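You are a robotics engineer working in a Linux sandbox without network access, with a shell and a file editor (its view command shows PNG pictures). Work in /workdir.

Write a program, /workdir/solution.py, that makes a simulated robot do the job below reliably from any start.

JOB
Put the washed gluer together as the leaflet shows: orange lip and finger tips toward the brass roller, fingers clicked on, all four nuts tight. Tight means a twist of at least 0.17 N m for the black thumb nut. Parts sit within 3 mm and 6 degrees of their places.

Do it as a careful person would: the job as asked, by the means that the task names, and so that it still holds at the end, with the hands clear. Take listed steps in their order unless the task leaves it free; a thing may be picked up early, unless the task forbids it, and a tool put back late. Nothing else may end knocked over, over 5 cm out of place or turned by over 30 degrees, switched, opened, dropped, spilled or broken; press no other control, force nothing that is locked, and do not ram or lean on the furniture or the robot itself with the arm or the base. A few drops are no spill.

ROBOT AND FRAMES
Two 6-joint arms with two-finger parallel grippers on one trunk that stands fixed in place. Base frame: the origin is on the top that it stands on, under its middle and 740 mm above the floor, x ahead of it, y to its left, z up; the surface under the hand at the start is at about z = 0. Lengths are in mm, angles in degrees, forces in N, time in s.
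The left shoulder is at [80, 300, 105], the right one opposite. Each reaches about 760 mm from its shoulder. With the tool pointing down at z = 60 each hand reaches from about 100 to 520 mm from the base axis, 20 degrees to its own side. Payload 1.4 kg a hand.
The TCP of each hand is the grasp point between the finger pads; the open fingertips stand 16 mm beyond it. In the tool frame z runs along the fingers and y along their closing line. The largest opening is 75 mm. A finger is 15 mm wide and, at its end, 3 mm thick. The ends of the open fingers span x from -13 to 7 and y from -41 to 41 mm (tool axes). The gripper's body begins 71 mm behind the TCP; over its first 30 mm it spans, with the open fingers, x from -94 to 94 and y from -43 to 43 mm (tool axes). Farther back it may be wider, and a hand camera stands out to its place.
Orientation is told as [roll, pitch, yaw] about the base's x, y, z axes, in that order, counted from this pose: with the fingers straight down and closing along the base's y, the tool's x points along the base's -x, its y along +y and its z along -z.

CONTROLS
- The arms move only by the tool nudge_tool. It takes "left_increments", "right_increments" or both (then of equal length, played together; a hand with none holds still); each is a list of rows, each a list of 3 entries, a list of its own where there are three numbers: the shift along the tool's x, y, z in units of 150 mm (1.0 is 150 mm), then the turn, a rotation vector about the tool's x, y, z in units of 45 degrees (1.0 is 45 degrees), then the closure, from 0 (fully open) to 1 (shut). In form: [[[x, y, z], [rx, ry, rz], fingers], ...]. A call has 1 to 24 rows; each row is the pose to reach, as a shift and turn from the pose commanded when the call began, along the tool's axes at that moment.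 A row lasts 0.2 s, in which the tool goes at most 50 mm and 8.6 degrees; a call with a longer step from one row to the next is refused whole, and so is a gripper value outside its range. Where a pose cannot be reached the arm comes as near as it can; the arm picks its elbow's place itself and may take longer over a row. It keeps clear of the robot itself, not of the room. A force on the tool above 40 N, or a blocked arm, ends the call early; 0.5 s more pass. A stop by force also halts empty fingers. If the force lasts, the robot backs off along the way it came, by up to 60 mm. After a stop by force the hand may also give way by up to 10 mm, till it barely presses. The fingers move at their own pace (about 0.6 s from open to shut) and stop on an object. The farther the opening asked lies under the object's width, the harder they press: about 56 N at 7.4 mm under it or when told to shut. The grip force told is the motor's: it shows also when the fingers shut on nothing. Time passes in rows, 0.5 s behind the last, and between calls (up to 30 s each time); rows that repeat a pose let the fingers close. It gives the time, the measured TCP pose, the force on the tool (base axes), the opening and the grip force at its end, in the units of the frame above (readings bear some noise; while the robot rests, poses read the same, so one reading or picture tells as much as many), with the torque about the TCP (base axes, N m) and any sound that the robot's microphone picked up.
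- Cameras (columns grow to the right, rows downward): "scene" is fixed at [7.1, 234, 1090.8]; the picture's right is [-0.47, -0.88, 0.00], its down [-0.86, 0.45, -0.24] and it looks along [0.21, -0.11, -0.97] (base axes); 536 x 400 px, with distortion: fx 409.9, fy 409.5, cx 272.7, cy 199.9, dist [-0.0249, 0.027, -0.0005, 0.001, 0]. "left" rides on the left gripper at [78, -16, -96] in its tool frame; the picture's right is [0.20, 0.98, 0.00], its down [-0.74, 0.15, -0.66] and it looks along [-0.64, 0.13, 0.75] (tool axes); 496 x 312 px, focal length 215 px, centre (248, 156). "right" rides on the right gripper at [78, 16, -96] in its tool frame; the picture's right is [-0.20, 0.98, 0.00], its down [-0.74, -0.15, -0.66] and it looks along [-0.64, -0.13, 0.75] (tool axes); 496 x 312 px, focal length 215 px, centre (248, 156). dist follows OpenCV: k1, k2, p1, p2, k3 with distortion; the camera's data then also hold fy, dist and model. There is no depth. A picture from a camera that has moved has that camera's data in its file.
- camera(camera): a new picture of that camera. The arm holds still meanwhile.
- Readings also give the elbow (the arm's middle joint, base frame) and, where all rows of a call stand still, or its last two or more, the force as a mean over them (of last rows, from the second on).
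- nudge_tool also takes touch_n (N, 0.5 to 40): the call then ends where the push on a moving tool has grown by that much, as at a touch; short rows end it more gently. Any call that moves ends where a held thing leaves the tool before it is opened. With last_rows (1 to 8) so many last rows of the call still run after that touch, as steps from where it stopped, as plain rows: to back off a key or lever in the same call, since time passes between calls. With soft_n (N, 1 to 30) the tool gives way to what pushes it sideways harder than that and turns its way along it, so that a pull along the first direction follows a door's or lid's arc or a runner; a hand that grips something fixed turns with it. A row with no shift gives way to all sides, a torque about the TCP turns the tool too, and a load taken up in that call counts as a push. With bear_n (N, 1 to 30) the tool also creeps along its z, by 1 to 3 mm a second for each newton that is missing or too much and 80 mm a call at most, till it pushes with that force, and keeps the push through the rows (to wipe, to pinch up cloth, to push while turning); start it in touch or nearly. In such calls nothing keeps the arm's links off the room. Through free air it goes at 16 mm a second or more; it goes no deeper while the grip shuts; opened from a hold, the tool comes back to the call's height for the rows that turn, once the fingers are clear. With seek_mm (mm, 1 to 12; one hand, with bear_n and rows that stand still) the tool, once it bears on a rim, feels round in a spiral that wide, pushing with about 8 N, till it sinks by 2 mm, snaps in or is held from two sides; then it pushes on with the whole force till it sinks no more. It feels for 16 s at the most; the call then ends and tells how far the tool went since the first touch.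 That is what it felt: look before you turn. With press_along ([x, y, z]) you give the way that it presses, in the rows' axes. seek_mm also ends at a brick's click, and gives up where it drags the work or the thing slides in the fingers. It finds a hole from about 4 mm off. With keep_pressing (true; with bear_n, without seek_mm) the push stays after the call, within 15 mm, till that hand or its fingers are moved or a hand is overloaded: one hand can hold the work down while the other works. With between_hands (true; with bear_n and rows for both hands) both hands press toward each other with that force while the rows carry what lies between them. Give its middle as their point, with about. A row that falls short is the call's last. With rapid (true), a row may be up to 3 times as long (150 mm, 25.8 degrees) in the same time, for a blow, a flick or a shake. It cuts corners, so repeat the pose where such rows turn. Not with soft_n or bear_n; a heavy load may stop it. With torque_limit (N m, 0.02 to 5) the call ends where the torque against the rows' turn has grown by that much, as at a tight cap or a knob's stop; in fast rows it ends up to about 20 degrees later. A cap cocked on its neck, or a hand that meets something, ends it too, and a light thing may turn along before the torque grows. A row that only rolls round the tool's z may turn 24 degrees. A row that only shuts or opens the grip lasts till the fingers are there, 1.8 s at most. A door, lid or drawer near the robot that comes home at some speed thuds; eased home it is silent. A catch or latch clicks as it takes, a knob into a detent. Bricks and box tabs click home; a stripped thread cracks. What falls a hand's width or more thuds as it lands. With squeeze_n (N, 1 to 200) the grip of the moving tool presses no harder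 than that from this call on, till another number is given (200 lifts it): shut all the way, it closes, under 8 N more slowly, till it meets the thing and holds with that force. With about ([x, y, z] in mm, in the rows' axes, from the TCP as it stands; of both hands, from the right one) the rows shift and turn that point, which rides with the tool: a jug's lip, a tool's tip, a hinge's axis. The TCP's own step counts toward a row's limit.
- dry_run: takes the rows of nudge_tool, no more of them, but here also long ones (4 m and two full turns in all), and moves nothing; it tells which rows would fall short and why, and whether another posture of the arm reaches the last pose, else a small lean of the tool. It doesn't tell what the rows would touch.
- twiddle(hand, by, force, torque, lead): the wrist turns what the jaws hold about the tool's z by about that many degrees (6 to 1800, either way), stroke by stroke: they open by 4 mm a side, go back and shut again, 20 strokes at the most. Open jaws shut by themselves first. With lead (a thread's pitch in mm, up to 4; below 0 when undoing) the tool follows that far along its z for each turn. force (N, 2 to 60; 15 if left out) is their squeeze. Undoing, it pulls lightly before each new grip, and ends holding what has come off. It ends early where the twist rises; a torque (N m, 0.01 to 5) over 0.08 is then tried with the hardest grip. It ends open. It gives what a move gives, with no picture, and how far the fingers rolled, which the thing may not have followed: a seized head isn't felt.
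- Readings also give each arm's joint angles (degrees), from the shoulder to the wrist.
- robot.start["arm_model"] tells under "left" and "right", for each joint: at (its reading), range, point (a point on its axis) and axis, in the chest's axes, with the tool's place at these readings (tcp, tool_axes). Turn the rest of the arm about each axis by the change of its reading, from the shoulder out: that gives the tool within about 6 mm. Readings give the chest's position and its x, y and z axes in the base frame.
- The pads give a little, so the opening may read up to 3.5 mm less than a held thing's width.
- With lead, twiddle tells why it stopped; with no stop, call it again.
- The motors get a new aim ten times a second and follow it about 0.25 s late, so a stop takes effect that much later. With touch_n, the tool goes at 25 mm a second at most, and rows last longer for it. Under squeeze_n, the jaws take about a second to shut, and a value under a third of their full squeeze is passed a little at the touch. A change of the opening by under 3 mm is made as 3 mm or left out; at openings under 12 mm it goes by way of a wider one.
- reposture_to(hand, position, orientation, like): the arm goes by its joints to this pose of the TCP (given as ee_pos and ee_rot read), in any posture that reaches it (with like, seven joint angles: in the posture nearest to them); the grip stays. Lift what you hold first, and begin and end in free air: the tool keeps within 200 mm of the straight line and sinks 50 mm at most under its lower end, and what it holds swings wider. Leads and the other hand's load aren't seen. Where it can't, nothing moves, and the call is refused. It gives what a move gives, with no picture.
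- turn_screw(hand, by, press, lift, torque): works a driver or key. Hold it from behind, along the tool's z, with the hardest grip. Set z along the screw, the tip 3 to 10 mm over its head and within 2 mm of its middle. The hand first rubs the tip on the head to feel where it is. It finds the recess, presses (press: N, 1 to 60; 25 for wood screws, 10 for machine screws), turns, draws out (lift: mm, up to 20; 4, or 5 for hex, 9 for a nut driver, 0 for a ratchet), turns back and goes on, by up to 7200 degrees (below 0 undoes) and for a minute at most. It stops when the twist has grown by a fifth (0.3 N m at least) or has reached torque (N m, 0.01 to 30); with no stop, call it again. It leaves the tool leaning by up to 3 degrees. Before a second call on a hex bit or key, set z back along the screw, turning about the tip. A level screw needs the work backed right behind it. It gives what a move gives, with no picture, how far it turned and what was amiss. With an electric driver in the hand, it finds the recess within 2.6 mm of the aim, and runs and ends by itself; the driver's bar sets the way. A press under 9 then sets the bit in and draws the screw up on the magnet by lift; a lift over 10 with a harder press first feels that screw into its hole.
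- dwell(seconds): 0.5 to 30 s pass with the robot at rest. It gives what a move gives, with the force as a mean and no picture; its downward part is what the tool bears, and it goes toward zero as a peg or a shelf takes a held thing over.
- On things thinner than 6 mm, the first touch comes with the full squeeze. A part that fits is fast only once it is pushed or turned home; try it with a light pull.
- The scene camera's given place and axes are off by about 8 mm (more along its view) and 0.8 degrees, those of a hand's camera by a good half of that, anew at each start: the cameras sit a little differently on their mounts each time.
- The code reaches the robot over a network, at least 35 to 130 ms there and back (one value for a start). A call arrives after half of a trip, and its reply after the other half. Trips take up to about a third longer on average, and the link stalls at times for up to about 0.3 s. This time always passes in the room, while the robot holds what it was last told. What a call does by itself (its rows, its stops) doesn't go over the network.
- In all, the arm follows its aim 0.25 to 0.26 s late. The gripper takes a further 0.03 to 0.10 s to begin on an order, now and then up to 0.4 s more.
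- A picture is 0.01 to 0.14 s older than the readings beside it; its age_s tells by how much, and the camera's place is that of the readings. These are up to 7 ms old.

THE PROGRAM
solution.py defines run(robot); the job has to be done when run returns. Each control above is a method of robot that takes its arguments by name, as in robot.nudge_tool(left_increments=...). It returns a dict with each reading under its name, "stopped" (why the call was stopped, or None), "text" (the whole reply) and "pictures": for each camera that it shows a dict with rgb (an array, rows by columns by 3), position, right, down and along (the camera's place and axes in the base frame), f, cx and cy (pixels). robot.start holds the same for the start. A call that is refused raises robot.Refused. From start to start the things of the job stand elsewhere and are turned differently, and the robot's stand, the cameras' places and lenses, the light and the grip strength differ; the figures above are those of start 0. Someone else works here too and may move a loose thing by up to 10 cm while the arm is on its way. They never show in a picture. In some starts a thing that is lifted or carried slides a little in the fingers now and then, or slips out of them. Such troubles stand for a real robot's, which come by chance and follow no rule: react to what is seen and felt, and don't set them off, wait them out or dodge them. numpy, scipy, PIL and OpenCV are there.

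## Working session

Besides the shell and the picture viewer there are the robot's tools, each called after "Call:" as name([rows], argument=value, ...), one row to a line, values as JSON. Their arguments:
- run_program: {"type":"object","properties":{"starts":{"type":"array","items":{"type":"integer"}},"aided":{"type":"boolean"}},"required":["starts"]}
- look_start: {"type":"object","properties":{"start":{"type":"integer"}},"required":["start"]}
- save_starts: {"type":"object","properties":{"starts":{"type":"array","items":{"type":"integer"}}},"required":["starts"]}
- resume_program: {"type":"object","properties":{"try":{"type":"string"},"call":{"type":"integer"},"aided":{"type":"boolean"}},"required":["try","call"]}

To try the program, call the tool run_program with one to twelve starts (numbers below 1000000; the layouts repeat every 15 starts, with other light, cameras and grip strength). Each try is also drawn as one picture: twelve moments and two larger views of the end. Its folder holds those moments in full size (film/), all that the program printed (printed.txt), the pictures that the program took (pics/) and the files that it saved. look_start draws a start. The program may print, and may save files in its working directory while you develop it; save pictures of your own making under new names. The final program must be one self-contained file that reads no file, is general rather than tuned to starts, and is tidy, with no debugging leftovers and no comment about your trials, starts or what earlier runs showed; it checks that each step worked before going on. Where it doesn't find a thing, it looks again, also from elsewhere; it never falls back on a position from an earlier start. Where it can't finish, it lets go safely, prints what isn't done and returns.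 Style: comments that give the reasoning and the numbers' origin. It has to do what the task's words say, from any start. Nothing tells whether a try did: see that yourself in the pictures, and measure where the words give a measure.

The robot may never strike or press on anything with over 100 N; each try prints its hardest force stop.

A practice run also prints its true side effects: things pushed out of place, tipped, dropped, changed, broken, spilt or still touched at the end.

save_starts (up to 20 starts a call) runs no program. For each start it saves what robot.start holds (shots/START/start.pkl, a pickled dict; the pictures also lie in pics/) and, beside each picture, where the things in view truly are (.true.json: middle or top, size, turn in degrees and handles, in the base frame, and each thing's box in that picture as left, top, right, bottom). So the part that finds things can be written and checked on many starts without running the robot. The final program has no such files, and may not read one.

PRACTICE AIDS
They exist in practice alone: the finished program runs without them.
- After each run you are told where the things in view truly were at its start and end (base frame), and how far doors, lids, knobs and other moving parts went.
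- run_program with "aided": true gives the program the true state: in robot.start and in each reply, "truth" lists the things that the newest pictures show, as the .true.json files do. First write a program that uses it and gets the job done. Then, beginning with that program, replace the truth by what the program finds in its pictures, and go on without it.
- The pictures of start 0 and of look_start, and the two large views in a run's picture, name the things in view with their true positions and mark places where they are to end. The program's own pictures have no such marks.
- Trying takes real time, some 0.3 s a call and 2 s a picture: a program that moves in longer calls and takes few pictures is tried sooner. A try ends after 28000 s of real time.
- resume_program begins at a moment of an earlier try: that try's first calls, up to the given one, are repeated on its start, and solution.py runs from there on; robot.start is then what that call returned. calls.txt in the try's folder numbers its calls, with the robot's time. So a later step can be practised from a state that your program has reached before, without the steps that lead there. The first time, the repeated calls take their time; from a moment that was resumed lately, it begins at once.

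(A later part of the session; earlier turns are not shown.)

```bash
cd /workdir && cat src/p5*.py src/p6*.py
```

```text
# ---------------------------------------------------------------------------------------------
# The bench: what stands where, and how the arms get about
# ---------------------------------------------------------------------------------------------

FOOT, TRUNK, LEAFLET, CRADLE = post_shape(62, 170), post_shape(45, 420), leaflet_shape(), cradle_shape()
# The trunk cannot be flown over, so a part is not put down where a hand would come within 15 mm of it.
BERTH = post_shape(60, 420), np.eye(4)
CRUISE = 135.0  # clears the studs, the tallest thing of the kit, while the arms are not yet calibrated


class Bench:
    def __init__(self, robot):
        self.robot = robot
        self.arms = [Arm(robot, "left"), Arm(robot, "right")]
        self.frame = None  # the gluer frame's pose
        self.sightings = {}  # for each view, the frame in the tool's axes and a weight matrix
        self.fixtures = [(FOOT, shift(*arm.foot)) for arm in self.arms] + [(TRUNK, np.eye(4))]
        # Until the leaflet is found, the hands keep out of all the room behind the frame.
        self.leaflet = [(LEAFLET, shift(440, y)) for y in (-130, 230)]
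        self.parts = []
        self.last_seen = {}  # for each kind, the pose in which a part of it went missing
        self.bare = None  # a top view of the table, for finding a spot to put something down

    def screens(self):
        return self.leaflet + ([] if self.frame is None else [(FRAME, self.frame)])

    def obstacles(self, without=()):
        return self.fixtures + self.screens() + [(part.shape, part.pose) for part in self.parts
                                                 if part.pose is not None and part not in without]

    def assembly(self, but=None):
        return [(part.shape, part.pose) for part in self.parts if part.seat is not None and part.kind is not but]

    # Getting about

    def bodies(self, arm, tool, opening=None):
        held = [] if arm.held is None else [(arm.held.shape, tool @ arm.held.in_hand)]
        return hand_bodies(tool, arm.opening if opening is None else opening) + held

    def way_is_free(self, arm, a, b, margins):
        """Whether the way by the joints keeps off what is known, and above the loose parts, which may be moved.

        margins: the room that it needs at its start, on the way and at its end
        """
        obstacles = self.obstacles()
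        count = int(max(gap(arm.pose_at(a), arm.pose_at(b))[0] / 15, abs(a - b).max() / 5)) + 1
        for k in range(count + 1):
            bodies = self.bodies(arm, arm.pose_at(a + (b - a) * k / count))
            margin = min(margins[0] + 2 * k, margins[1], margins[2] + 2 * (count - k))
            if lowest(bodies) < 42 or clearance(bodies, obstacles, 12.0) < margin:
                return False
        return True

    def robot_allows(self, arm, path):
        """Asks the robot whether a list of joint angles keeps clear of its own body."""
        path = path[::-(1 + len(path) // 24)][::-1]
        text = self.robot.dry_run(**arm.rows([arm.forward(arm.aim_for(q))[0] for q in path]))["text"]
        note('dry', text[:200]) if "fall short" in text else None  # dbg
        return "fall short" not in text

    def column(self, arm, q):
        """Joint angles from q upward in steps of 15 mm, as far as the arm gets without touching anything."""
        column, obstacles = [q], self.obstacles()
        margin = min(2, clearance(self.bodies(arm, arm.pose_at(q)), obstacles) - 0.5)
        for height in range(15, 215, 15):
            higher = arm.lifted(q, height)
            if higher is None or clearance(self.bodies(arm, arm.pose_at(higher)), obstacles) < margin:
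                break
            column.append(higher)
        return column

    def travel(self, arm, q):
        """Takes the arm to these joint angles: up, across at the lowest level that is free, and down."""
        columns = [self.column(arm, end) for end in (arm.goal, q)]
        heights = [np.array([arm.pose_at(each)[2, 3] for each in column]) for column in columns]
        levels = sorted({tuple(min(len(z) - 1, int((z < level).sum())) for z in heights)
                         for level in range(0, 420, 15)})
        # Beside a tall thing no height gives 12 mm of room. The way then starts or ends with what there is, and
        # stays low, so that a part that slips does not fall far. Failing that, the highest way is the safest.
        start, end = (max(clearance(self.bodies(arm, arm.pose_at(each)), self.obstacles(), 14.0) for each in column)
                      for column in columns)
        ways = [(level, (start - 2, 12, max(0.4, end - 2)), False) for level in levels]
        ways += [(level, (start - 4, 0.4, 0.4), detour) for detour in (False, True) for level in levels[:-5:-1]]
        for (i, j), margins, detour in ways:
            up, down = columns[0][:i + 1], columns[1][j::-1]
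            stops = [up[-1], down[0]]
            if detour:  # the arm swings round and rolls the hand while it is bent as when parked
                stops[1:1] = [np.r_[stop[0], self.parked(arm)[1:5], stop[5]] for stop in stops]
            if all(self.way_is_free(arm, a, b, margins) for a, b in zip(stops, stops[1:])):
                across = [each for a, b in zip(stops, stops[1:]) for each in arm.eased(a, b)]
                if self.robot_allows(arm, up + across + down):
                    if not arm.aim_known:
                        arm.follow(up)
                        arm.renew_aim()
                        up = up[-1:]
                    note('  DETOUR') if detour else None  # dbg
                    return arm.follow(up[1:] + across + down[1:])
        raise Trouble("there is no free way")

    def viewpoint(self, arm, point, distance, yaws=(0, 45, -45, 90, -90), leans=(0, 10, 20, 30, 40), floor=60):
        """Joint angles that show a point in the half of the picture that the fingers leave free."""
        in_tool = moved(arm.mount, np.array([0, -0.27, 0.96]) * distance)
        obstacles = self.obstacles()
        for yaw in yaws:
            for lean in leans:
                tool = shift(*point) @ tool_pose((0, 0, 0), arm.bearing_of(point) + yaw, lean) @ shift(*-in_tool)
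                q, bodies = arm.joints_for(tool, spare=4), self.bodies(arm, tool)
                if q is not None and lowest(bodies) > floor and clearance(bodies, obstacles, 15.0) >= 15:
                    return q
        return None

    def look_from(self, arm, q):
        """A picture taken at these joint angles, or None if the arm cannot get there."""
        if q is None:
            return None
        try:
            self.travel(arm, q)
        except Trouble:
            return None
        return arm.picture()

    def look_at(self, arm, point, distance, **limits):
        return self.look_from(arm, self.viewpoint(arm, point, distance, **limits))

    def parked(self, arm):
        return arm.needs(tool_pose(arm.foot + [250, arm.sign * 60, 185], arm.sign * 14, 15))

    def park(self, arm):
        if abs(self.parked(arm) - arm.goal).max() > 5:
            self.travel(arm, self.parked(arm))

    def make_room(self, arm):
        for other in self.arms:
            if other is not arm:
                self.park(other)

    # Calibration

    def adjust(self):
        """Refines the arms' errors and the frame's pose so that they explain all sightings of the frame."""
        # Joints are off by degrees, links and feet by millimetres; the frame lies flat on the table.
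        spread = np.r_[np.radians([2.0] * 6), sigmas((1.5, 0.7, 1.5), 0.3), sigmas((2, 2, 4), (0.5, 0.7, 0.5))]
        prior = np.r_[spread, spread, 1e3, 1e3, 1e3] ** -2.0
        for _ in range(3):
            H, g = np.diag(prior), -prior * np.r_[self.arms[0].errors, self.arms[1].errors, 0, 0, 0]
            for view, (seen, weight) in self.sightings.items():
                arm = view.arm
                back, J = inv(arm.pose_at(view.q)), np.zeros((6, 39))
                first = 18 * self.arms.index(arm)
                J[:, first:first + 18] = np.c_[arm.forward(view.q + arm.offsets)[1], np.eye(6),
                                               adjoint(back @ shift(*arm.foot))]
                J[:, 36:] = -adjoint(back @ self.frame)[:, [0, 1, 5]]
                error = untwist(back @ self.frame @ inv(seen))
                weight = weight / (1 + error @ weight @ error / 100)
                H, g = H + J.T @ weight @ J, g + J.T @ weight @ error
            step = np.linalg.solve(H, g)
            for k, arm in enumerate(self.arms):
                arm.set_errors(arm.errors + step[18 * k:18 * k + 18])
            self.frame = self.frame @ twist([step[36], step[37], 0, 0, 0, step[38]])

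    def sight_frame(self, view, guesses, tilts=(0,), reach=20):
        """Looks for the frame round the guesses, allowing for a camera that is off by the tilts."""
        view.arm.mount_camera(view)
        self.sightings.pop(view, None)
        best = Fit(None)
        for guess in guesses:
            poses = [about(view.tool[:3, 3], turn(a, b)) @ guess @ turn(yaw=yaw)
                     for a in tilts for b in tilts for yaw in tilts]
            for pose in view.slide(FRAME, poses, reach, count=4):
                fit = view.fit(FRAME, pose, sigmas(15, 5), view.tool, reaches=(8, 8, 6, 6, 5, 4, 3, 2, 1.5, 1.5))
                if fit.count > 200 and fit.share > best.share:
                    best = fit
            if best.share > 0.8:
                break
        note('frame', view.arm.side, best.share, best.count, '' if self.frame is None or best.pose is None else untwist(inv(self.frame) @ best.pose) * U)  # dbg
        if best.share < 0.7:  # a wrong place gives about 0.6, the right one 0.85
            return False
        if self.frame is None:
            self.frame = shift(*best.pose[:2, 3]) @ turn(yaw=yaw_of(best.pose))
        noise = inv(best.information + np.diag(sigmas(20, 10) ** -2.0)) + np.diag(sigmas(0.3, 0.08) ** 2)
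        self.sightings[view] = inv(view.tool) @ best.pose, inv(noise)
        return True

    def move_frame(self, pose):
        """Takes note that the frame, which stands loose, has been shifted with all that is in it."""
        pose = shift(*pose[:2, 3]) @ turn(yaw=yaw_of(pose))
        for part in self.parts:
            if part.seat is not None:
                part.pose = pose @ inv(self.frame) @ part.pose
        self.frame = pose

    def calibrate(self, arm):
        """Looks at the frame from many postures, which shows the errors of the arm's readings."""
        unsure = (-5, 0, 5), 36
        for point in ((330, 0, 0), (330, 150, 0), (330, -150, 0)):
            view = self.look_at(arm, point if self.frame is None else self.frame[:3, 3], 330, floor=CRUISE)
            if view is not None and arm.calibrate_camera():
                arm.mount_camera(view)
                known = [] if self.frame is None else [self.frame]
                if self.sight_frame(view, known + frame_guesses(view), *unsure):
                    break
        else:
            raise Trouble("the frame was not found")
        views = [view]
        for x, y, distance, yaw, lean in ((0, 40, 300, 45, 10), (-30, 60, 270, 85, 0), (0, 0, 260, 20, 35),
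                                          (30, -20, 260, -10, 10), (0, 0, 300, -45, 15), (-40, 50, 280, -85, 0),
                                          (-20, -40, 270, -60, 30), (0, 70, 260, 0, 0)):
            self.adjust()
            view = self.look_at(arm, moved(self.frame, (x, arm.sign * y, 20)), distance, yaws=(yaw, 0.6 * yaw),
                                leans=range(lean, 45, 8), floor=CRUISE - 10)
            if view is not None:
                views.append(view)
                self.sight_frame(view, [self.frame]) or self.sight_frame(view, [self.frame], *unsure)
        self.adjust()
        return views

    def survey(self, arm):
        """Pictures of the table in a fan round the arm's foot; each shows a strip 170 mm wide and 500 mm long."""
        views = []
        for bearing in (50, 30, 10, -10, -30, -48, -65):
            yaw = arm.sign * bearing
            q = arm.joints_for(tool_pose(arm.foot + moved(turn(yaw=yaw), (260, 0, 80)), yaw - arm.sign * 90, -10))
            view = None if q is None else self.look_from(arm, arm.lifted(q, 80))
            views += [view] if view else []
        return views

    def begin(self):
        """Calibrates the arms, and finds the leaflet and the parts in the pictures taken on the way."""
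        for arm in self.arms:
            arm.follow(arm.eased(arm.goal, arm.lifted(arm.goal, 70)))
            arm.renew_aim()
        views = []
        for arm in self.arms:
            views += self.calibrate(arm) + self.survey(arm)
            self.park(arm)
        for _ in range(2):  # now that the errors are roughly known, a wrong first fit can be put right
            for view in views:
                self.sight_frame(view, [self.frame], reach=8)
            self.adjust()
        self.sightings.clear()
        for view in views:
            view.arm.mount_camera(view)
        note('errors', *[arm.errors * np.r_[[57.3] * 6, U, U] for arm in self.arms], untwist(self.frame) * U)  # dbg
        self.bare = Overhead(views, 0)
        self.leaflet = [(LEAFLET, pose) for pose in self.bare.leaflet(self.frame)] or self.leaflet
        for kind in KINDS:
            self.take_stock(kind, views)
        self.fixtures += [(CRADLE, part.pose) for part in self.parts if part.kind in (BRASS_ROLLER, BLACK_ROLLER)]

    # Finding the parts

    def missing(self, kind):
        return kind.count - sum(part.kind.upright is kind for part in self.parts)

    def lose(self, part, pose):
        self.parts.remove(part)
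        self.last_seen[part.kind.upright] = pose @ part.ends

    def take_stock(self, kind, views, fallen=False):
        """Adds those parts of a kind that the views show and that are not yet known."""
        taken = [body for body in self.obstacles() if body[0] not in (CRADLE, STRIP.shape)]  # these two bear parts

        def best(found):
            kept, covered = [], self.bare.footprint(taken)
            for score, part in sorted(found, key=lambda item: -item[0]):
                own = self.bare.footprint([(part.shape, part.pose)])
                if (own & covered).sum() < 0.3 * own.sum():
                    kept.append((score, part))
                    covered |= own
            note('stock', kind.name, *[f'{s:.2f}{getattr(p.kind, "label", "")}@{p.pose[0, 3]:.0f},{p.pose[1, 3]:.0f},{p.pose[2, 3]:.0f},{yaw_of(p.pose):.0f}/{tilt_of(p.pose):.0f}' for s, p in kept[:self.missing(kind) + 1]])  # dbg
            return kept[:self.missing(kind)]

        def find(side, lies):
            return search(side, views, taken, self.screens(), lies)

        if fallen:
            found = [each for side in kind.sides() for each in find(side, side.flat())]
            if sum(score > 0.8 for score, _ in best(found)) < self.missing(kind):
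                found += [each for side in kind.sides() for each in find(side, side.propped())]
        else:
            found = find(kind, [[shift(z=z)] for z in kind.rests])
        for score, part in best(found):
            if score > kind.least:
                part.fallen = fallen
                part.tell_ends(self.last_seen.get(kind, self.frame))
                self.parts.append(part)

    def look_round(self, kind, point):
        """Looks for missing parts of a kind near a point, and failing that on the whole table."""
        views = []
        for arm in sorted(self.arms, key=lambda arm: norm(point[:2] - arm.foot[:2])):
            self.make_room(arm)
            for dx, dy, yaw in ((0, 0, 0), (0, 0, 70), (0, 0, -70), (-70, 0, 0), (70, 0, 0), (0, -80, 0), (0, 80, 0)):
                view = self.look_at(arm, np.array([point[0] + dx, point[1] + dy, 0]), 250 + kind.shape.radius / 2,
                                    yaws=(yaw,) if yaw else (0, 45, -45, 90, -90), leans=(-10, 0, 10, 20, 30))
                views += [view] if view else []
            if len(views) > 2:
                break
        if views:
            self.take_stock(kind, views, fallen=True)
        if self.missing(kind):
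            views = []
            for arm in self.arms:
                self.make_room(arm)
                views += self.survey(arm)
            self.take_stock(kind, views, fallen=True)


def frame_guesses(view):
    """Poses round the largest blue patch on the table, the likeliest first."""
    redder, bluer, _ = view.colour.transpose(2, 0, 1)
    mask = cv2.morphologyEx(((bluer > 0.22) & (redder < 0.05)).astype(np.uint8), cv2.MORPH_OPEN, np.ones((5, 5)))
    points = view.on_plane(np.argwhere(mask)[:, ::-1], BASE_TOP)
    points = points[norm(points, axis=1) < 560]
    if len(points) < 2000:
        return []
    x, y, _ = np.percentile(points, (5, 95), axis=0).mean(0)
    offsets = [(dx, dy, yaw) for dx in range(-60, 61, 20) for dy in range(-60, 61, 20) for yaw in range(-30, 31, 10)]
    offsets.sort(key=lambda o: np.hypot(o[0], o[1]) + 3 * abs(o[2]))
    return [shift(x + dx, y + dy) @ turn(yaw=yaw) for dx, dy, yaw in offsets[:60]]
# ---------------------------------------------------------------------------------------------
# Choosing grips
# ---------------------------------------------------------------------------------------------

PICK_GAP, RELEASE_GAP, STROKE_GAP = 12.0, 6.0, 9.0  # by how much the fingers stand wider than the part
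HOVER = 45.0  # the fingertips then clear the tallest loose part
NUT_HOVER = 22.0  # and then a nut that stands at the top of its thread


class Grip:
    """A way of holding a part: the arm, and the tool's pose in the part's axes."""

    def __init__(self, arm, kind, hold, tips, yaw, lean, slack=PICK_GAP):
        self.arm, self.kind, self.width, self.tips, self.lean, self.slack = arm, kind, hold.width, tips, lean, slack
        yaw += 90 * (hold.across == "x")
        self.key = arm.side, tips, yaw, lean
        # A fingertip is 10.8 mm wide, with its middle at (1.6, 0, 16) in the tool's axes.
        corner = 5.4 * abs(np.sin(np.radians(lean)))
        self.tool = shift(*tips) @ tool_pose((0, 0, corner), yaw, lean) @ shift(-1.6, 0, -16)

    def access(self, part):
        """From how high a part is approached, and with how much wider fingers: there is less room in the frame."""
        return (HOVER, self.slack) if part.seat is None else (part.kind.entry + 14, RELEASE_GAP)

    def cost(self, pose, rise, slack, obstacles):
        """How awkward it is to hold the part at this pose and to lift it by `rise`; infinite if it cannot be done."""
        tool = pose @ self.tool
        low = self.arm.joints_for(tool, spare=2.5)
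        high = None if low is None else self.arm.joints_for(raised(tool, rise), low, spare=2.5)
        if high is None:
            return np.inf
        opening = min(OPEN, self.width + slack)
        hand = hand_bodies(tool, opening)
        if lowest(hand[:2]) < -4 or lowest(hand[2:]) < 2:  # only the fingertips may press on the table, with 2 N
            return np.inf
        room = min(clearance(hand_bodies(raised(tool, height), opening), obstacles, 6.0)
                   for height in np.linspace(0, rise, 4))
        if room < 0.5:
            return np.inf
        spare = min(self.arm.spare(low), self.arm.spare(high))
        far = norm(tool[:2, 3] - self.arm.foot[:2])  # a stretched arm is softer, a folded one meets its own foot
        off_centre = (2 * norm(self.tips[:2]) / self.kind.shape.radius) ** 2
        return (self.lean / 25) ** 2 + 4 / spare + 1 / room + (far / 450) ** 4 + (150 / far) ** 4 + off_centre


class Plan:
    """One move of a part: the grip, the pose at which it ends, and whether that is to "seat", "rest" or "tumble" it."""

    def __init__(self, cost, part, grip, target, purpose):
        self.cost, self.part, self.grip, self.target, self.purpose = cost, part, grip, target, purpose


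def cheapest(plans):
    if not plans:
        raise Trouble("there is no way to take it there")
    return min(plans, key=lambda plan: plan.cost)


class Planner:
    def __init__(self, bench):
        self.bench = bench

    def grips(self, kind, cramped=False):
        """The usual grips; for a cramped spot, more of them, with the fingers opened less."""
        holds = [kind.hold, kind.spare] if cramped and kind.spare else [kind.hold]
        yaws = range(0, 360, 180 if kind.period else 45)
        leans, slack = (range(-56, 57, 7), RELEASE_GAP) if cramped else (range(-42, 43, 7), PICK_GAP)
        return [Grip(arm, kind, hold, tips, yaw, lean, slack)
                for arm in self.bench.arms for hold in holds for tips in hold.tips for yaw in yaws for lean in leans]

    def starts(self, parts):
        """The ways to pick up one of these like parts, as (cost, part, grip), the best first."""
        for cramped in (False, True):
            starts = [(grip.cost(part.pose, *grip.access(part), self.bench.obstacles([part])), part, grip)
                      for part in parts for grip in self.grips(part.kind, cramped) if grip.key not in part.refused]
            starts = sorted((start for start in starts if start[0] < np.inf), key=lambda start: start[0])
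            if starts:
                break
        return starts

    def next_move(self, kind, seat):
        """The best way to get one of the loose parts of a kind to its seat, or else toward it."""
        bench = self.bench
        loose = [part for part in bench.parts if part.kind.upright is kind and not part.fitted]
        astray = [part for part in loose if part.seat is not None]  # what stands in the frame comes first
        fallen = [part for part in loose if part.kind is not kind or kind is FINGER and not is_flat(part.pose)]
        if fallen and not astray:
            return self.toward_upright(fallen[0])
        starts = self.starts(astray or loose)
        if kind is PLATE:
            # On the bare table, the fingertips get only its 4 mm of thickness, and the least slide drops it.
            # On its strip they reach past it.
            deep = [start for start in starts if start[2].tips[2] < -5]
            if not deep and not astray:
                on_strip = [part.pose @ shift(z=10) @ each
                            for part in bench.parts if part.kind is STRIP for each in kind.turns()]
                with suppress(Trouble):
                    return self.toward(starts, on_strip, "rest")
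            starts = deep or starts
        # What looks the same both ways round need not be so: the fingers click onto the peg bar one way only.
        # So the parts go in the way round that they were laid out; the others are turned if there is no such way.
        places = [bench.frame @ seat @ each for each in kind.turns()]
        with suppress(Trouble):
            return self.toward(starts, places[:1] if kind.period else places, "seat")
        return self.toward(starts, [] if kind is PEG_BAR else places[1:], "seat")

    def toward(self, starts, places, purpose):
        """The best move from one of the starts to one of the places, or to a stop on the way there."""
        if not starts or not places:
            raise Trouble("there is no way to take it there")
        kind, endings = starts[0][1].kind, {}
        obstacles = self.bench.obstacles([part for _, part, _ in starts if part.seat is not None or kind.count == 1])
        rise = kind.entry + 14 if purpose == "seat" else HOVER
        for grip in self.grips(kind):
            cost, k = min((grip.cost(pose, rise, RELEASE_GAP, obstacles), k) for k, pose in enumerate(places))
            if cost < np.inf:
                endings[grip.key] = cost, places[k], grip
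        plans = [Plan(cost + endings[grip.key][0], part, grip, endings[grip.key][1], purpose)
                 for cost, part, grip in starts if grip.key in endings]
        # From a hand that leans far, the camera sees the seat too flatly: a stop on the way is better.
        steep = [plan for plan in plans if abs(plan.grip.lean) <= 21 or purpose == "rest"]
        final_grips = [grip for _, _, grip in sorted(endings.values(), key=lambda ending: ending[0])
                       if abs(grip.lean) <= 21 or not plans]
        return cheapest(steep or self.relays(starts, final_grips) or plans)

    def relays(self, starts, final_grips):
        """Moves to spots on the table from which one of the first of the final grips can take the part on."""
        plans = []
        final_grips = [grip for grip in final_grips if grip.tips[2] + grip.kind.floor > -5][:3]
        for cost, part, grip in starts[:6] if final_grips else ():
            obstacles = self.bench.obstacles([part]) + [BERTH]
            for pose in self.free_poses(part, (grip.arm, final_grips[0].arm)):
                total = cost + grip.cost(pose, HOVER, RELEASE_GAP, obstacles)
                if total < np.inf:
                    total += min(each.cost(pose, HOVER, PICK_GAP, obstacles) for each in final_grips)
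                if total < np.inf:
                    plans.append(Plan(total, part, grip, pose, "rest"))
                if len(plans) > 11:
                    return plans
        return plans

    def toward_upright(self, part):
        """A move that tumbles a toppled part onto its next side, or else lays it flat where there is room for that."""
        kind, starts, obstacles, plans = part.kind, self.starts([part]), self.bench.obstacles([part]) + [BERTH], []

        def suits(grip):
            if kind is kind.upright:
                return grip.lean == 0
            return lowest(hand_bodies(kind.tumble @ grip.tool, grip.width)[2:]) > 2

        if kind is not kind.upright and is_flat(part.pose):
            for cost, _, grip in [start for start in starts if suits(start[2])][:4]:
                for spot in self.free_poses(part, [grip.arm]):
                    total = cost + grip.cost(spot @ kind.tumble, HOVER, RELEASE_GAP, obstacles)
                    plans += [Plan(total, part, grip, spot @ kind.tumble, "tumble")] if total < np.inf else []
        next_grips = [grip for grip in self.grips(kind) if starts and grip.arm is starts[0][2].arm and suits(grip)]
        return cheapest(plans or self.relays(starts, next_grips))

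    def free_poses(self, part, arms):
        """Poses of the part on bare table, the handiest for these arms first."""
        bench, top = self.bench, self.bench.bare
        gone = top.footprint([(each.shape, each.first_pose) for each in bench.parts], 12)
        free = (cv2.medianBlur(top.bare.astype(np.uint8), 5) | gone) > top.footprint(bench.obstacles([part]))
        poses = []
        for yaw in range(0, 360, 20):
            under, round_it = (top.cover(free, top.stencil(part.shape, yaw, grow)) for grow in (10, 30))
            for row, column in np.argwhere(under[::10, ::10] > 0.999) * 10:
                point = top.CORNER + top.CELL * np.array([row, column])
                far = [norm(point - arm.foot[:2]) for arm in arms]
                if point[0] > 130 and min(far) > 180:
                    pose = shift(*point, part.kind.floor) @ turn(yaw=yaw)
                    poses.append((max(far) - 300 * round_it[row, column], pose))
        return [pose for _, pose in sorted(poses, key=lambda item: item[0])[:250]]

    def resting_places(self, arm):
        """Where this arm can put down what it holds: best where it came from."""
        part, obstacles = arm.held, self.bench.obstacles()
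        for pose in ([] if part.taken_from is None else [part.taken_from]) + self.free_poses(part, [arm]):
            tool = pose @ inv(part.in_hand)
            if (all(arm.joints_for(raised(tool, height)) is not None for height in (-3, HOVER))
                    and clearance(hand_bodies(tool, part.width + RELEASE_GAP), obstacles) > 0):
                yield pose

    def strokes(self, nut):
        """The grip that turns a nut the farthest at a time, and its yaws, clockwise in steps of 10 degrees."""
        obstacles, centre, ways = self.bench.obstacles([nut]), (self.bench.frame @ nut.seat)[:3, 3], []
        for arm in self.bench.arms:
            for lean in range(-21, 22, 7):
                grip, yaws = Grip(arm, NUT, NUT.hold, (0, 0, 3.5), 0, lean), []
                for yaw in arm.bearing_of(centre) + np.arange(170, -171, -10):
                    tool = shift(*centre) @ turn(yaw=yaw) @ grip.tool
                    free = (all(arm.joints_for(raised(tool, height), spare=3) is not None for height in (0, NUT_HOVER))
                            and clearance(hand_bodies(tool, grip.width + STROKE_GAP), obstacles) > 2)
                    yaws = yaws[-17:] + [yaw] if free else []
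                    ways.append((len(yaws) - abs(lean) / 7 - 6 * (grip.key in nut.refused), grip, yaws))
        _, grip, yaws = max(ways, key=lambda way: way[0])
        if len(yaws) < 4:
            raise Trouble("it is out of reach")
        return grip, yaws
```

```bash
cd /workdir && cat src/p4*.py src/dev.py; cat dv.py t63.py
```

```text
# ---------------------------------------------------------------------------------------------
# The parts, and how they are found
# ---------------------------------------------------------------------------------------------

# Ranges of (redder, bluer, brighter) against the table, wide enough for highlights and shade.
BARE = (-0.07, -0.08, -1.2), (0.07, 0.08, 0.6)
STEEL = (0.08, 0.03, -0.6), (0.3, 0.24, 3)
BLACK = (0.07, 0.0, -4), (0.3, 0.3, -0.25)
NYLON = (0.08, -0.09, -0.6), (0.28, 0.11, 3)
BRASS = (0.08, -3, -2), (0.55, -0.22, 3)
BRONZE = (0.2, -3, -2), (0.7, -0.25, 3)
RED = (0.55, -0.25, -3), (3, 0.3, 3)
ORANGE = (0.5, -0.8, -3), (0.9, -0.25, 3)
PAPER = (0.08, -3, -4), (3, 3, 3)


def painted(colour, limits):
    return cv2.inRange(colour.astype(np.float32), *limits) / np.float32(255)


# Where the fingertips may take a part (a list of x, y, z), whether they close along "x" or "y", and its width there.
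Hold = namedtuple("Hold", "tips across width")


class Kind:
    """A kind of part.

    seats: its places (x, y, z) in the frame's axes
    entry: the height over its seat at which it enters its guides
    hold: how it is held as a rule
    spare: another hold, which only serves to get it out of a cramped spot
    weight: roughly, measured by the arm's sag under it
    period: the turn about the vertical after which it looks the same (0 if it is round)
    rests: the heights at which its origin may lie before it is picked up
    coloured: picks the solids that have the colour, if not all have it
    ledge: for what goes in tipped, the height over its seat at which its low side is in and its high side still out
    tip: the roll and pitch with which it goes in, which lower one side by 5 mm
    aside: how far along x it keeps off its seat on the way down, to clear the caps or the pillars
    proud: how high over its seat it stays when it has only been dropped in
    least: the likeness from which a find is believed
    """

    def __init__(self, name, shape, colour, seats, entry, hold, weight=0.0, period=180, rests=(0,),
                 coloured=slice(None), ledge=None, tip=(3.5, 0), aside=0.0, proud=0.0, least=0.55, spare=None):
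        self.name, self.shape, self.colour, self.entry, self.weight = name, shape, colour, entry, weight
        self.seats, self.count = [shift(*seat) for seat in seats], len(seats)
        self.hold, self.spare = hold, spare
        self.period, self.rests = period, rests
        self.ledge, self.tip, self.aside, self.proud, self.least = ledge, tip, aside, proud, least
        self.floor = -shape.corners[:, 2].min()  # its origin's height on the bare table
        self.patch = Shape(3.0)
        for corners in shape.corners_by_solid[coloured]:
            self.patch.solid(corners)
        self.patch.done()
        self.upright, self.toppled, self.tumble = self, [], None

    @property
    def unsure(self):
        """By how much a rough look leaves its turn open: altogether, if it is small."""
        return self.period / 2 if self.shape.radius < 35 else 8

    def turns(self):
        return [turn(yaw=yaw) for yaw in range(0, 360, self.period or 45)]

    def may_topple(self, lie, hold, tumble):
        """Adds a side on which it may lie after a fall.

        lie: the roll and pitch that put it there
        hold: as above, in level axes under the middle of its first solid
        tumble: the roll and pitch that take it well past its tipping point, one side nearer to upright
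        """
        side = self.shape.grounded(turn(*lie) @ shift(*-self.shape.corners_by_solid[0].mean(0)))
        kind = copy(self)
        kind.shape, kind.patch, kind.period = self.shape.turned(side), self.patch.turned(side), 360
        kind.hold, kind.spare = hold, None
        kind.tumble = kind.shape.grounded(turn(*tumble))
        kind.label = f'{lie}'  # dbg
        self.toppled.append(kind)

    def sides(self):
        return [self.upright] + self.upright.toppled

    def flat(self):
        """The ways in which it may lie flat over a spot on the table; each is a list of poses."""
        return [[shift(z=z)] for z in {*self.rests, self.floor}]

    def propped(self):
        """The same for leaning on something: a finger with its tip, a long part with one side up to 24 mm higher."""
        if self.upright is FINGER and self.shape.half[0] > 15:
            return [[self.shape.grounded(turn(pitch=pitch)) for pitch in (10, 20, 30, 40)]]
        if self.shape.radius < 35:
            return []
        rises = np.arange(-24, 25, 6)
        rolls, pitches = (np.degrees(np.arctan(rises / max(40, 2 * self.shape.half[k]))) for k in (1, 0))
        pitches = [0] if self.floor else pitches  # a roller looks the same at any pitch
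        return [[raised(self.shape.grounded(turn(roll, pitch)), z)
                 for roll in rolls for pitch in pitches for z in (0, 7, 14) if roll or pitch]]


def on_cheeks(z):
    return [(0, a * CHEEK_Y, z) for a in SIGNS]


PAN = Kind("glue pan", pan_shape(), STEEL, [(0, 0, BASE_TOP)], 7,
           Hold([(a * 37, y, 15) for a in SIGNS for y in (-19, 19)], "x", 2), 1.6, ledge=6.2, tip=(2.2, 4.2))
BRASS_ROLLER = Kind("brass roller", roller_shape(20, 7), BRASS, [(0, 0, SILL + 20)], 15,
                    Hold([(0, 0, -12)], "x", 40), 5.0, rests=(25,), coloured=slice(1), ledge=11.2)
BLACK_ROLLER = Kind("black roller", roller_shape(14, 6), BLACK, [(0, 0, SILL + 54.4)], 13,
                    Hold([(0, 0, -10)], "x", 28), 2.0, rests=(25,), coloured=slice(1), ledge=7.0)
WIPER = Kind("wiper bar", bar_shape(True), ORANGE, [(-NOTCH_X, 0, NOTCH_FLOOR - 3)], 22,
             Hold([(0, y, 9) for y in (0, -25, 25)], "x", 15.8), 1.2, period=360, coloured=slice(3, 4), ledge=16.9,
             aside=0.9, spare=Hold([(0, y, 9) for y in (-50, 50)], "x", 15.8))
PEG_BAR = Kind("peg bar", bar_shape(False), STEEL, [(NOTCH_X, 0, NOTCH_FLOOR - 3)], 17,
               Hold([(0, y, 3) for y in (0, -20, 20, -35, 35, -55, 55)], "x", 15.8), 1.5, ledge=16.9)
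PLATE = Kind("feed plate", plate_shape(), STEEL, [(PILLAR_X, 0, PILLAR_TOP)], 10,
             Hold([(0, y, z) for y in (0, -45, 45) for z in (-1, -7)], "x", 56), 1.5, rests=(0, 10),
             aside=-5.0, least=0.65)
# The strip is only looked for, never moved. The rollers' cradles look rather like it, and like the plate.
STRIP = Kind("strip", strip_shape(), NYLON, [(0, 0, 0)], 0, None, least=0.75)
CAP = Kind("red cap", cap_shape(), RED, on_cheeks(POST_TOP), 22.5, Hold([(x, 0, 1.5) for x in (0, -25, 25)], "y", 17.8))
BRONZE_BEARING = Kind("bronze bearing", bearing_shape(15, 30), BRONZE, on_cheeks(SILL), 64,
                      Hold([(0, 0, 12)], "y", 19), 1.0, spare=Hold([(0, 0, 12)], "x", 38))
NYLON_BEARING = Kind("nylon bearing", bearing_shape(19.4, 32), NYLON, on_cheeks(SILL + 30), 34,
                     Hold([(0, 0, 12)], "y", 19), spare=Hold([(0, 0, 12)], "x", 38))
FINGER = Kind("brass finger", finger_shape(), BRASS, [(NOTCH_X, a * PEG_PITCH, NOTCH_FLOOR + 13) for a in (-1, 0, 1)],
              6.5, Hold([(0, 0, 3)], "y", 13.8), period=360, spare=Hold([(0, 0, 7.2)], "x", 17.8))
NUT = Kind("thumb nut", nut_shape(), BLACK, [(b * STUD_X, a * CHEEK_Y, POST_TOP + 10) for a in SIGNS for b in SIGNS],
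           12.5, Hold([(0, 0, 2)], "y", 24.4), period=0, proud=6.0)
# The large ones first: the small ones are not looked for on top of them.
KINDS = PAN, BRASS_ROLLER, BLACK_ROLLER, WIPER, PLATE, PEG_BAR, STRIP, CAP, BRONZE_BEARING, NYLON_BEARING, FINGER, NUT

# The hand can lean by 36 degrees either way about the fingers' closing line, or by 55 degrees sideways,
# before it meets the table. The parts tip over at 55 degrees at most, the long ones at 45.
for roll in (90, -90, 180):
    FINGER.may_topple((roll, 0), Hold([(0, 0, 3.5)], "y", 13.8), (0, 72))
FINGER.may_topple((0, 90), Hold([(0, 0, 5.5)], "y", 13.8), (0, -72))
for bearing in (BRONZE_BEARING, NYLON_BEARING):
    bearing.may_topple((90, 0), Hold([(0, 0, 3)], "x", 38), (-72, 0))
    bearing.may_topple((0, 90), Hold([(0, 0, 14)], "y", 19), (0, -72))
    bearing.may_topple((180, 0), Hold([(0, 0, 14)], "y", 19), (0, 72))
NUT.may_topple((90, 0), Hold([(0, 0, 6)], "x", 24.4), (-72, 0))
CAP.may_topple((90, 0), Hold([(0, 0, 8)], "y", 9.5), (-50, 0))
WIPER.may_topple((0, -90), Hold([(0, 0, 8)], "x", 15.8), (0, 55))
WIPER.may_topple((180, 0), Hold([(0, 0, 11)], "x", 15.8), (0, -55))
PEG_BAR.may_topple((0, 90), Hold([(0, y, 8) for y in (-20, 20)], "x", 15.8), (0, -55))


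class Part:
    def __init__(self, kind, pose):
        self.kind = kind
        self.pose = pose  # None while it is held
        self.first_pose = self.taken_from = pose
        self.in_hand = self.grasped = None  # its pose in the tool's axes while it is held, and before any wobble
        self.width = None  # where it is held
        self.fallen = False  # whether it has gone missing once, so that it may lie on any side
        self.refused = set()  # grips that have led to trouble
        self.seat = None  # its seat in the frame's axes, while it stands in that seat's guides
        self.fitted = False  # whether it is to stay there
        self.tight = False
        self.ends = np.eye(4)  # takes its pose to one whose y axis points to the same end as when it was laid out

    @property
    def shape(self):
        return self.kind.shape

    def tell_ends(self, before):
        """Tells its ends apart, which may look alike, by the way that it pointed before."""
        self.ends = HALF_TURN if self.pose[:3, 1] @ before[:3, 1] < 0 else np.eye(4)
        if self.kind.period == 180:
            self.pose, self.ends = self.pose @ self.ends, np.eye(4)


class Overhead:
    """The table from straight above, put together from pictures; rows go along x, columns along y."""
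    CELL, CORNER, SIZE = 2.0, np.array([40.0, -540.0]), (570, 310)

    def __init__(self, views, height):
        to_table = np.array([[0, self.CELL, self.CORNER[0]], [self.CELL, 0, self.CORNER[1]], [0, 0, height], [0, 0, 1]])
        total, weights = 0, np.full(self.SIZE[::-1], 1e-12)
        for view in views:
            lens = np.array([[view.focal, 0, view.centre[0]], [0, view.focal, view.centre[1]], [0, 0, 1]])
            warp = lens @ inv(view.camera)[:3] @ to_table
            pixels = np.mgrid[:view.size[0], :view.size[1]].T.reshape(-1, 2)
            rays = view.on_plane(pixels, height) - view.camera[:3, 3]
            # The steepest view of a spot rules, since it shows the least of the things' sides.
            weight = (np.maximum(-rays[:, 2], 0) / norm(rays, axis=1)).reshape(view.size[::-1]) ** 12
            weight = (weight * ~view.hand_mask() * (weight > 1e-5)).astype(np.float32)
            flat = cv2.warpPerspective(np.dstack([view.colour, weight]).astype(np.float32), warp, self.SIZE,
                                       flags=cv2.INTER_LINEAR | cv2.WARP_INVERSE_MAP)
            total, weights = total + flat[..., :3] * flat[..., 3:], weights + flat[..., 3]
        self.colour, self.seen = total / weights[..., None], weights > 1e-6
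        self.bare = painted(self.colour, BARE) * self.seen

    def footprint(self, bodies, grow=0.0, corner=CORNER, size=SIZE):
        mask = np.zeros(size[::-1], np.uint8)
        for shape, pose in bodies:
            for corners in shape.corners_by_solid:
                cells = (moved(pose, corners)[:, :2] - corner)[:, ::-1] / self.CELL
                cv2.fillConvexPoly(mask, cv2.convexHull((16 * cells).round().astype(np.int32)), 1, shift=4)
        return cv2.dilate(mask, cv2.getStructuringElement(cv2.MORPH_ELLIPSE, (2 * round(grow / self.CELL) + 1,) * 2))

    def cover(self, values, mask):
        """The mean of the values under a mask, for every place of its middle."""
        return cv2.filter2D(np.float32(values), -1, np.float32(mask / mask.sum()), borderType=cv2.BORDER_CONSTANT)

    def stencil(self, shape, yaw, grow=0.0):
        half = int((norm(shape.corners[:, :2], axis=1).max() + 30) / self.CELL)
        return self.footprint([(shape, turn(yaw=yaw))], grow, -half * self.CELL, (2 * half + 1,) * 2)

    def peaks(self, scores, yaws, apart, count):
        """The best poses of a stack of score maps, one for each yaw, that lie `apart` from each other."""
        best, poses = np.max(scores, axis=0), []
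        for _ in range(count):
            row, column = np.unravel_index(best.argmax(), best.shape)
            if best[row, column] <= 0:
                break
            yaw = yaws[np.argmax([score[row, column] for score in scores])]
            poses.append(shift(*self.CORNER + self.CELL * np.array([row, column])) @ turn(yaw=yaw))
            cv2.circle(best, (int(column), int(row)), int(apart / self.CELL), 0, -1)
        return poses

    def candidates(self, kind, taken):
        """Poses at which the kind's outline is filled with its colour and has none of it round it."""
        paint = painted(self.colour, kind.colour) * self.seen * (1 - self.footprint(taken))
        yaws, scores = range(0, kind.period or 1, 6 if kind.shape.radius > 60 else 15), []
        for yaw in yaws:
            ring = self.stencil(kind.shape, yaw, 14) - self.stencil(kind.shape, yaw, 4)
            inside = self.cover(paint, self.stencil(kind.patch, yaw))
            scores.append((inside - 0.25) * (1.2 + self.cover(self.bare - paint, ring)))
        return self.peaks(scores, yaws, 20, kind.count + 3)

    def leaflet(self, frame):
        """The pose of the leaflet's board: a straight edge of its width with bare table before it."""
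        margin, yaws, scores = Shape(8.0), np.arange(-24, 25, 1.5), []
        margin.box((0, 12), (-212, 212), (0, 1))
        margin.done()
        paper = painted(self.colour, PAPER) * self.seen
        for yaw in yaws:
            inside = self.stencil(margin, yaw)
            corner = -(len(inside) // 2) * self.CELL
            before = self.footprint([(margin, turn(yaw=yaw) @ shift(x=-14))], 0, corner, inside.shape)
            scores.append(self.cover(paper, inside) - self.cover(paper, before) - 0.5)
        behind = self.CORNER[0] + self.CELL * np.arange(self.SIZE[1]) > frame[0, 3] + 60
        return self.peaks(np.array(scores) * behind[:, None], yaws, 20, 1)


def clear_views(views, shape, pose, others):
    """The views that show most of a shape, the clearest first."""
    merits = []
    for view in views:
        points = moved(inv(view.camera) @ pose, shape.skin[::1 + len(shape.skin) // 40])
        share = view.unblocked(points, others).mean()
        merits.append((share > 0.4) * share ** 2 / norm(points.mean(0)))
    return [views[k] for k in np.argsort(merits)[::-1] if merits[k] > 0]


def likeness(view, kind, fit, others=()):
    """How well a fit explains the picture, from 0 to 1: by its edges and by its colour."""
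    mask = view.silhouette([(kind.patch, fit.pose)]) & ~view.hand_mask() & ~view.silhouette(others)
    paint = painted(view.colour, kind.colour)[mask]
    return fit.share * (min(1.0, 0.3 + paint.mean()) if len(paint) else 1.0)


def lying(view, kind, guesses, reach, spread, others=()):
    """The best fit of a loose part within `reach` mm and `spread` degrees of one of the guesses."""
    step = min(10.0, np.degrees(3 / kind.shape.radius))
    yaws = np.arange(-(spread // step), spread // step + 1) * step if kind.period else [0]
    poses, fits = [swivelled(guess, yaw) for guess in guesses for yaw in yaws], []
    for pose in view.sweep(kind.shape, poses, grid(reach, 1.5), count=4):
        sigma = sigmas((4, 4, 0.5), (0.2, 0.2, 6)) if is_flat(pose) else sigmas((4, 4, 3), (4, 4, 6))
        fits.append(view.fit(kind.shape, pose, sigma, others=others, reaches=(3, 2, 2, 1.5, 1.5)))
        # Free to tilt, a wrong fit scores higher.
        fits[-1].likeness = likeness(view, kind, fits[-1]) - 0.05 * (not is_flat(pose))
    return max(fits, key=lambda fit: fit.likeness)


def is_flat(pose):
    return tilt_of(pose) < 1.5


def search(kind, views, taken, screens, lies):
    """Where the views show parts of a kind, outside the `taken` bodies, as (likeness, part).

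    lies: lists of poses over a spot on the table, of which each list gets a try of its own
    """
    found, overhead = [], Overhead(views, kind.rests[0] + kind.shape.centre[2])
    for guess in overhead.candidates(kind, taken):
        clear = clear_views(views, kind.shape, raised(guess, kind.rests[0]), screens)[:3]
        for poses in lies:
            for first in clear[:2]:
                fit = lying(first, kind, [guess @ pose for pose in poses], 12, kind.unsure, screens)
                # A look-alike may fit from one side, but not from all.
                fits = [fit] + [lying(view, kind, [fit.pose], 3, 0, screens) for view in clear if view is not first]
                # The kit's parts lie on the table; look-alikes of other kits stand in their trays.
                own, grown = (overhead.footprint([(kind.shape, fit.pose)], grow) for grow in (0, 24))
                alone = min(1.0, 0.7 + overhead.bare[(grown > own) & overhead.seen].mean())
                found.append((alone * np.mean([each.likeness for each in fits]), Part(kind, fit.pose)))
    return found
import os, pickle, time, sys
np.set_printoptions(precision=2, suppress=True, linewidth=200)
cv2.setNumThreads(1)
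U = np.array([1, 1, 1, 57.2958, 57.2958, 57.2958])
DEV = dict(n=0, robot=None, calls=0, t0=time.time(), live=False, truth=None, clock=0)
def note(*a):
    if not DEV['live']: return
    s = ' '.join(f'{x:.2f}' if isinstance(x, (float, np.floating)) else str(x) for x in a)
    with open('notes.txt', 'a') as f: f.write(f"[{DEV['calls']} p{DEV['n']-1}] {s}\n")
def keep(arm, view):
    if not DEV['live']: return
    os.makedirs('views', exist_ok=True)
    d = dict(side=arm.side, q=view.q, opening=view.opening, tool=view.tool, mount=arm.mount, errors=arm.errors, truth=DEV['truth'], pic={k: v for k, v in DEV['pic'].items() if k != 'rgb'},
             png=cv2.imencode('.png', view.rgb)[1], world=DEV['world']() if 'world' in DEV else None)
    pickle.dump(d, open(f"views/{DEV['n']:03d}.pkl", 'wb')); DEV['n'] += 1
class Spy:
    def __init__(s, r): s.r = r; s.start = r.start; s.Refused = r.Refused; DEV['live'] = True
    def __getattr__(s, name):
        def call(**k):
            DEV['calls'] += 1
            r = getattr(s.r, name)(**k)
            with open('replies.txt', 'a') as f: f.write(f"#{DEV['calls']} {name} {r.get('text', '') if name != 'camera' else ''}\n")
            if name == 'camera': DEV['truth'] = r.get('truth'); DEV['pic'] = r['pictures'][k['camera']]
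            else:
                DEV['clock'] = r.get('clock', DEV['clock']); DEV['reply'] = r
                for l in r['text'].split('\n'):
                    if any(w in l for w in ('sound', 'heard', 'click', 'thud', 'crack', 'microphone')) and 'snap' not in l: note('SOUND', l)
            return r
        return call
def guarded(f):
    def run(robot):
        import traceback
        try: f(Spy(robot))
        except Exception: note('CRASH', traceback.format_exc()); print('CRASH', traceback.format_exc().splitlines()[-1])
        note('cpu', time.process_time(), 'real', time.time() - DEV['t0'], 'clock', DEV['clock'])
    return run
def checkpoint(job, left):
    if not DEV['live']: return
    b = job.bench; os.makedirs('state', exist_ok=True)
    d = dict(calls=DEV['calls'], n=DEV['n'], left=left, frame=b.frame, leaflet=[p for _, p in b.leaflet], cradles=[p for s, p in b.fixtures if s is CRADLE],
             last_seen={k.name: p for k, p in b.last_seen.items()},
             parts=[dict({k: v for k, v in vars(p).items() if k not in ('kind', 'shape')}, kind=p.kind.name + getattr(p.kind, 'label', '')) for p in b.parts],
             arms=[{k: v for k, v in vars(a).items() if k != 'robot'} for a in b.arms])
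    pickle.dump(d, open(f'state/{left:02d}.pkl', 'wb'))
    if not os.path.exists('state/bare.pkl'): pickle.dump(dict(bare=b.bare.bare, seen=b.bare.seen), open('state/bare.pkl', 'wb'))
    note('step', left, 'clock', DEV['clock'])
run = guarded(run)
def restore(job, folder, left):
    b = job.bench; d = pickle.load(open(f'{folder}/state/{left:02d}.pkl', 'rb')); K = {k.name + getattr(e, 'label', ''): e for k in KINDS for e in [k] + k.toppled}
    b.frame = d['frame']; b.leaflet = [(LEAFLET, p) for p in d['leaflet']]; b.fixtures += [(CRADLE, p) for p in d['cradles']]
    b.last_seen = {K[n]: p for n, p in d['last_seen'].items()}; b.parts = []
    for e in d['parts']:
        p = Part(K[e['kind']], e['pose']); vars(p).update({k: v for k, v in e.items() if k != 'kind'}); b.parts.append(p)
    for a, e in zip(b.arms, d['arms']): vars(a).update(e)
    b.bare = Overhead.__new__(Overhead); vars(b.bare).update(pickle.load(open(f'{folder}/state/bare.pkl', 'rb')))
    DEV['calls'], DEV['n'] = d['calls'], d['n']
    return d
from prog import *
import ld, time, pickle
from ld import grid as tiles, save, vd, nviews, small
def bench(st):
    class R: start=ld.start(st%15)
    return Bench(R)
def load(run,st,n,b=None,cal=None):
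    d=vd(run,st,n); v=View(dict(d['pic'],rgb=d['rgb'])); v.q,v.opening,v.tool=d['q'],d['opening'],d['tool']; v.side=d['side']; v.truth=d['truth']; v.d=d
    v.camera=v.tool@d['mount']; v.blockers=hand_bodies(inv(d['mount']),v.opening)[:3]
    if b is not None:
        v.arm=b.arms[d['side']=='right']; v.arm.mount_camera(v)
    return v
def draw(v,items,k=2,others=(),crop=None,gamma=.7):
    im=cv2.resize(ld.gam(v.rgb,gamma),None,fx=k,fy=k,interpolation=cv2.INTER_CUBIC); cols=[(255,255,0),(255,0,255),(0,255,255),(255,0,0),(255,255,255)]; pts=[]
    for i,(s,p) in enumerate(items):
        rows=v.visible_edges(s,p,[o for o in others if o[1] is not p])
        uv=(v.project_edges(rows,p)[1]+.5)*k if len(rows) else []
        for x,y in uv: im[int(y),int(x)]=cols[i%5]; pts.append((x,y))
    if crop is not None:
        c=(v.pixels(moved(inv(v.camera),np.array([crop[0]],float)))[0]*k).astype(int); w,h=crop[1]*k//2,crop[2]*k//2
        im=np.pad(im,((2000,2000),(2000,2000),(0,0)))[2000+c[1]-h:2000+c[1]+h,2000+c[0]-w:2000+c[0]+w]
    return np.ascontiguousarray(im[::-1,::-1])
def calibrated(run,st):
    b=bench(st); c=pickle.load(open(ld.rundir(run,st)+'/cal.pkl','rb')); b.frame=c['frame']
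    for a,e,m in zip(b.arms,c['errors'],c['mounts']): a.set_errors(e); a.mount=m
    return b
def all_truth(run,st):
    T={}
    for n in range(nviews(run,st)):
        for t in vd(run,st,n)['truth'] or []: T[t['name'],tuple(t['centre'])]=t
    return list(T.values())
def stocked(run,st):
    b=calibrated(run,st); V=[load(run,st,n,b) for n in range(nviews(run,st))]; V=[v for v in V if v.opening>70]
    L,P=pickle.load(open(ld.rundir(run,st)+'/found.pkl','rb')); K={k.name:k for k in KINDS}
    if run==12:
        for v in V: v.camera=raised(v.camera,2.1)
        for a in b.arms:
            e=a.errors.copy(); e[14]+=2.1; a.set_errors(e)
    b.leaflet=[(LEAFLET,l) for l in L]; b.parts=[Part(K[n],p) for n,p in P]; b.bare=Overhead(V,0)
    b.fixtures += [(CRADLE, part.pose) for part in b.parts if part.kind in (BRASS_ROLLER, BLACK_ROLLER)]
    return b
KN={k.name+getattr(e,'label',''):e for k in KINDS for e in [k]+k.toppled}
def scene(v):
    w=v.d['world']; items=[(FRAME,w['frame'])]; held=None
    for n,p,ih,f in w['parts']:
        if p is None: held=(KN[n].shape,v.tool@ih)
        elif f: items.append((KN[n].shape,p))
    return items,held
def job_at(run,st,left):
    class R: start=ld.start(st%15); Refused=KeyError
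    j=Job(R); restore(j,ld.rundir(run,st),left); return j
import sys,glob,cv2,numpy as np,re,os
from ld import grid as tiles, save
d=sys.argv[1]; lo,hi,step=map(int,sys.argv[2:5]); k=float(sys.argv[5]) if len(sys.argv)>5 else 1
F=sorted(glob.glob(d+'/pics/*.png'),key=lambda f:int(os.path.basename(f).split('_')[0]))
F=[f for f in F if lo<=int(os.path.basename(f).split('_')[0])<=hi][::step]; T=[]
for f in F:
    im=cv2.imread(f)[::-1,::-1,::-1]; im=cv2.resize(im,None,fx=k,fy=k,interpolation=cv2.INTER_CUBIC); im=np.ascontiguousarray((255*(im/255.)**.7).astype(np.uint8)); cv2.putText(im,os.path.basename(f)[:-4],(5,20),0,.6,(255,255,0),2); T.append(im)
save('a',tiles(T,3 if k<1.2 else 2))
```

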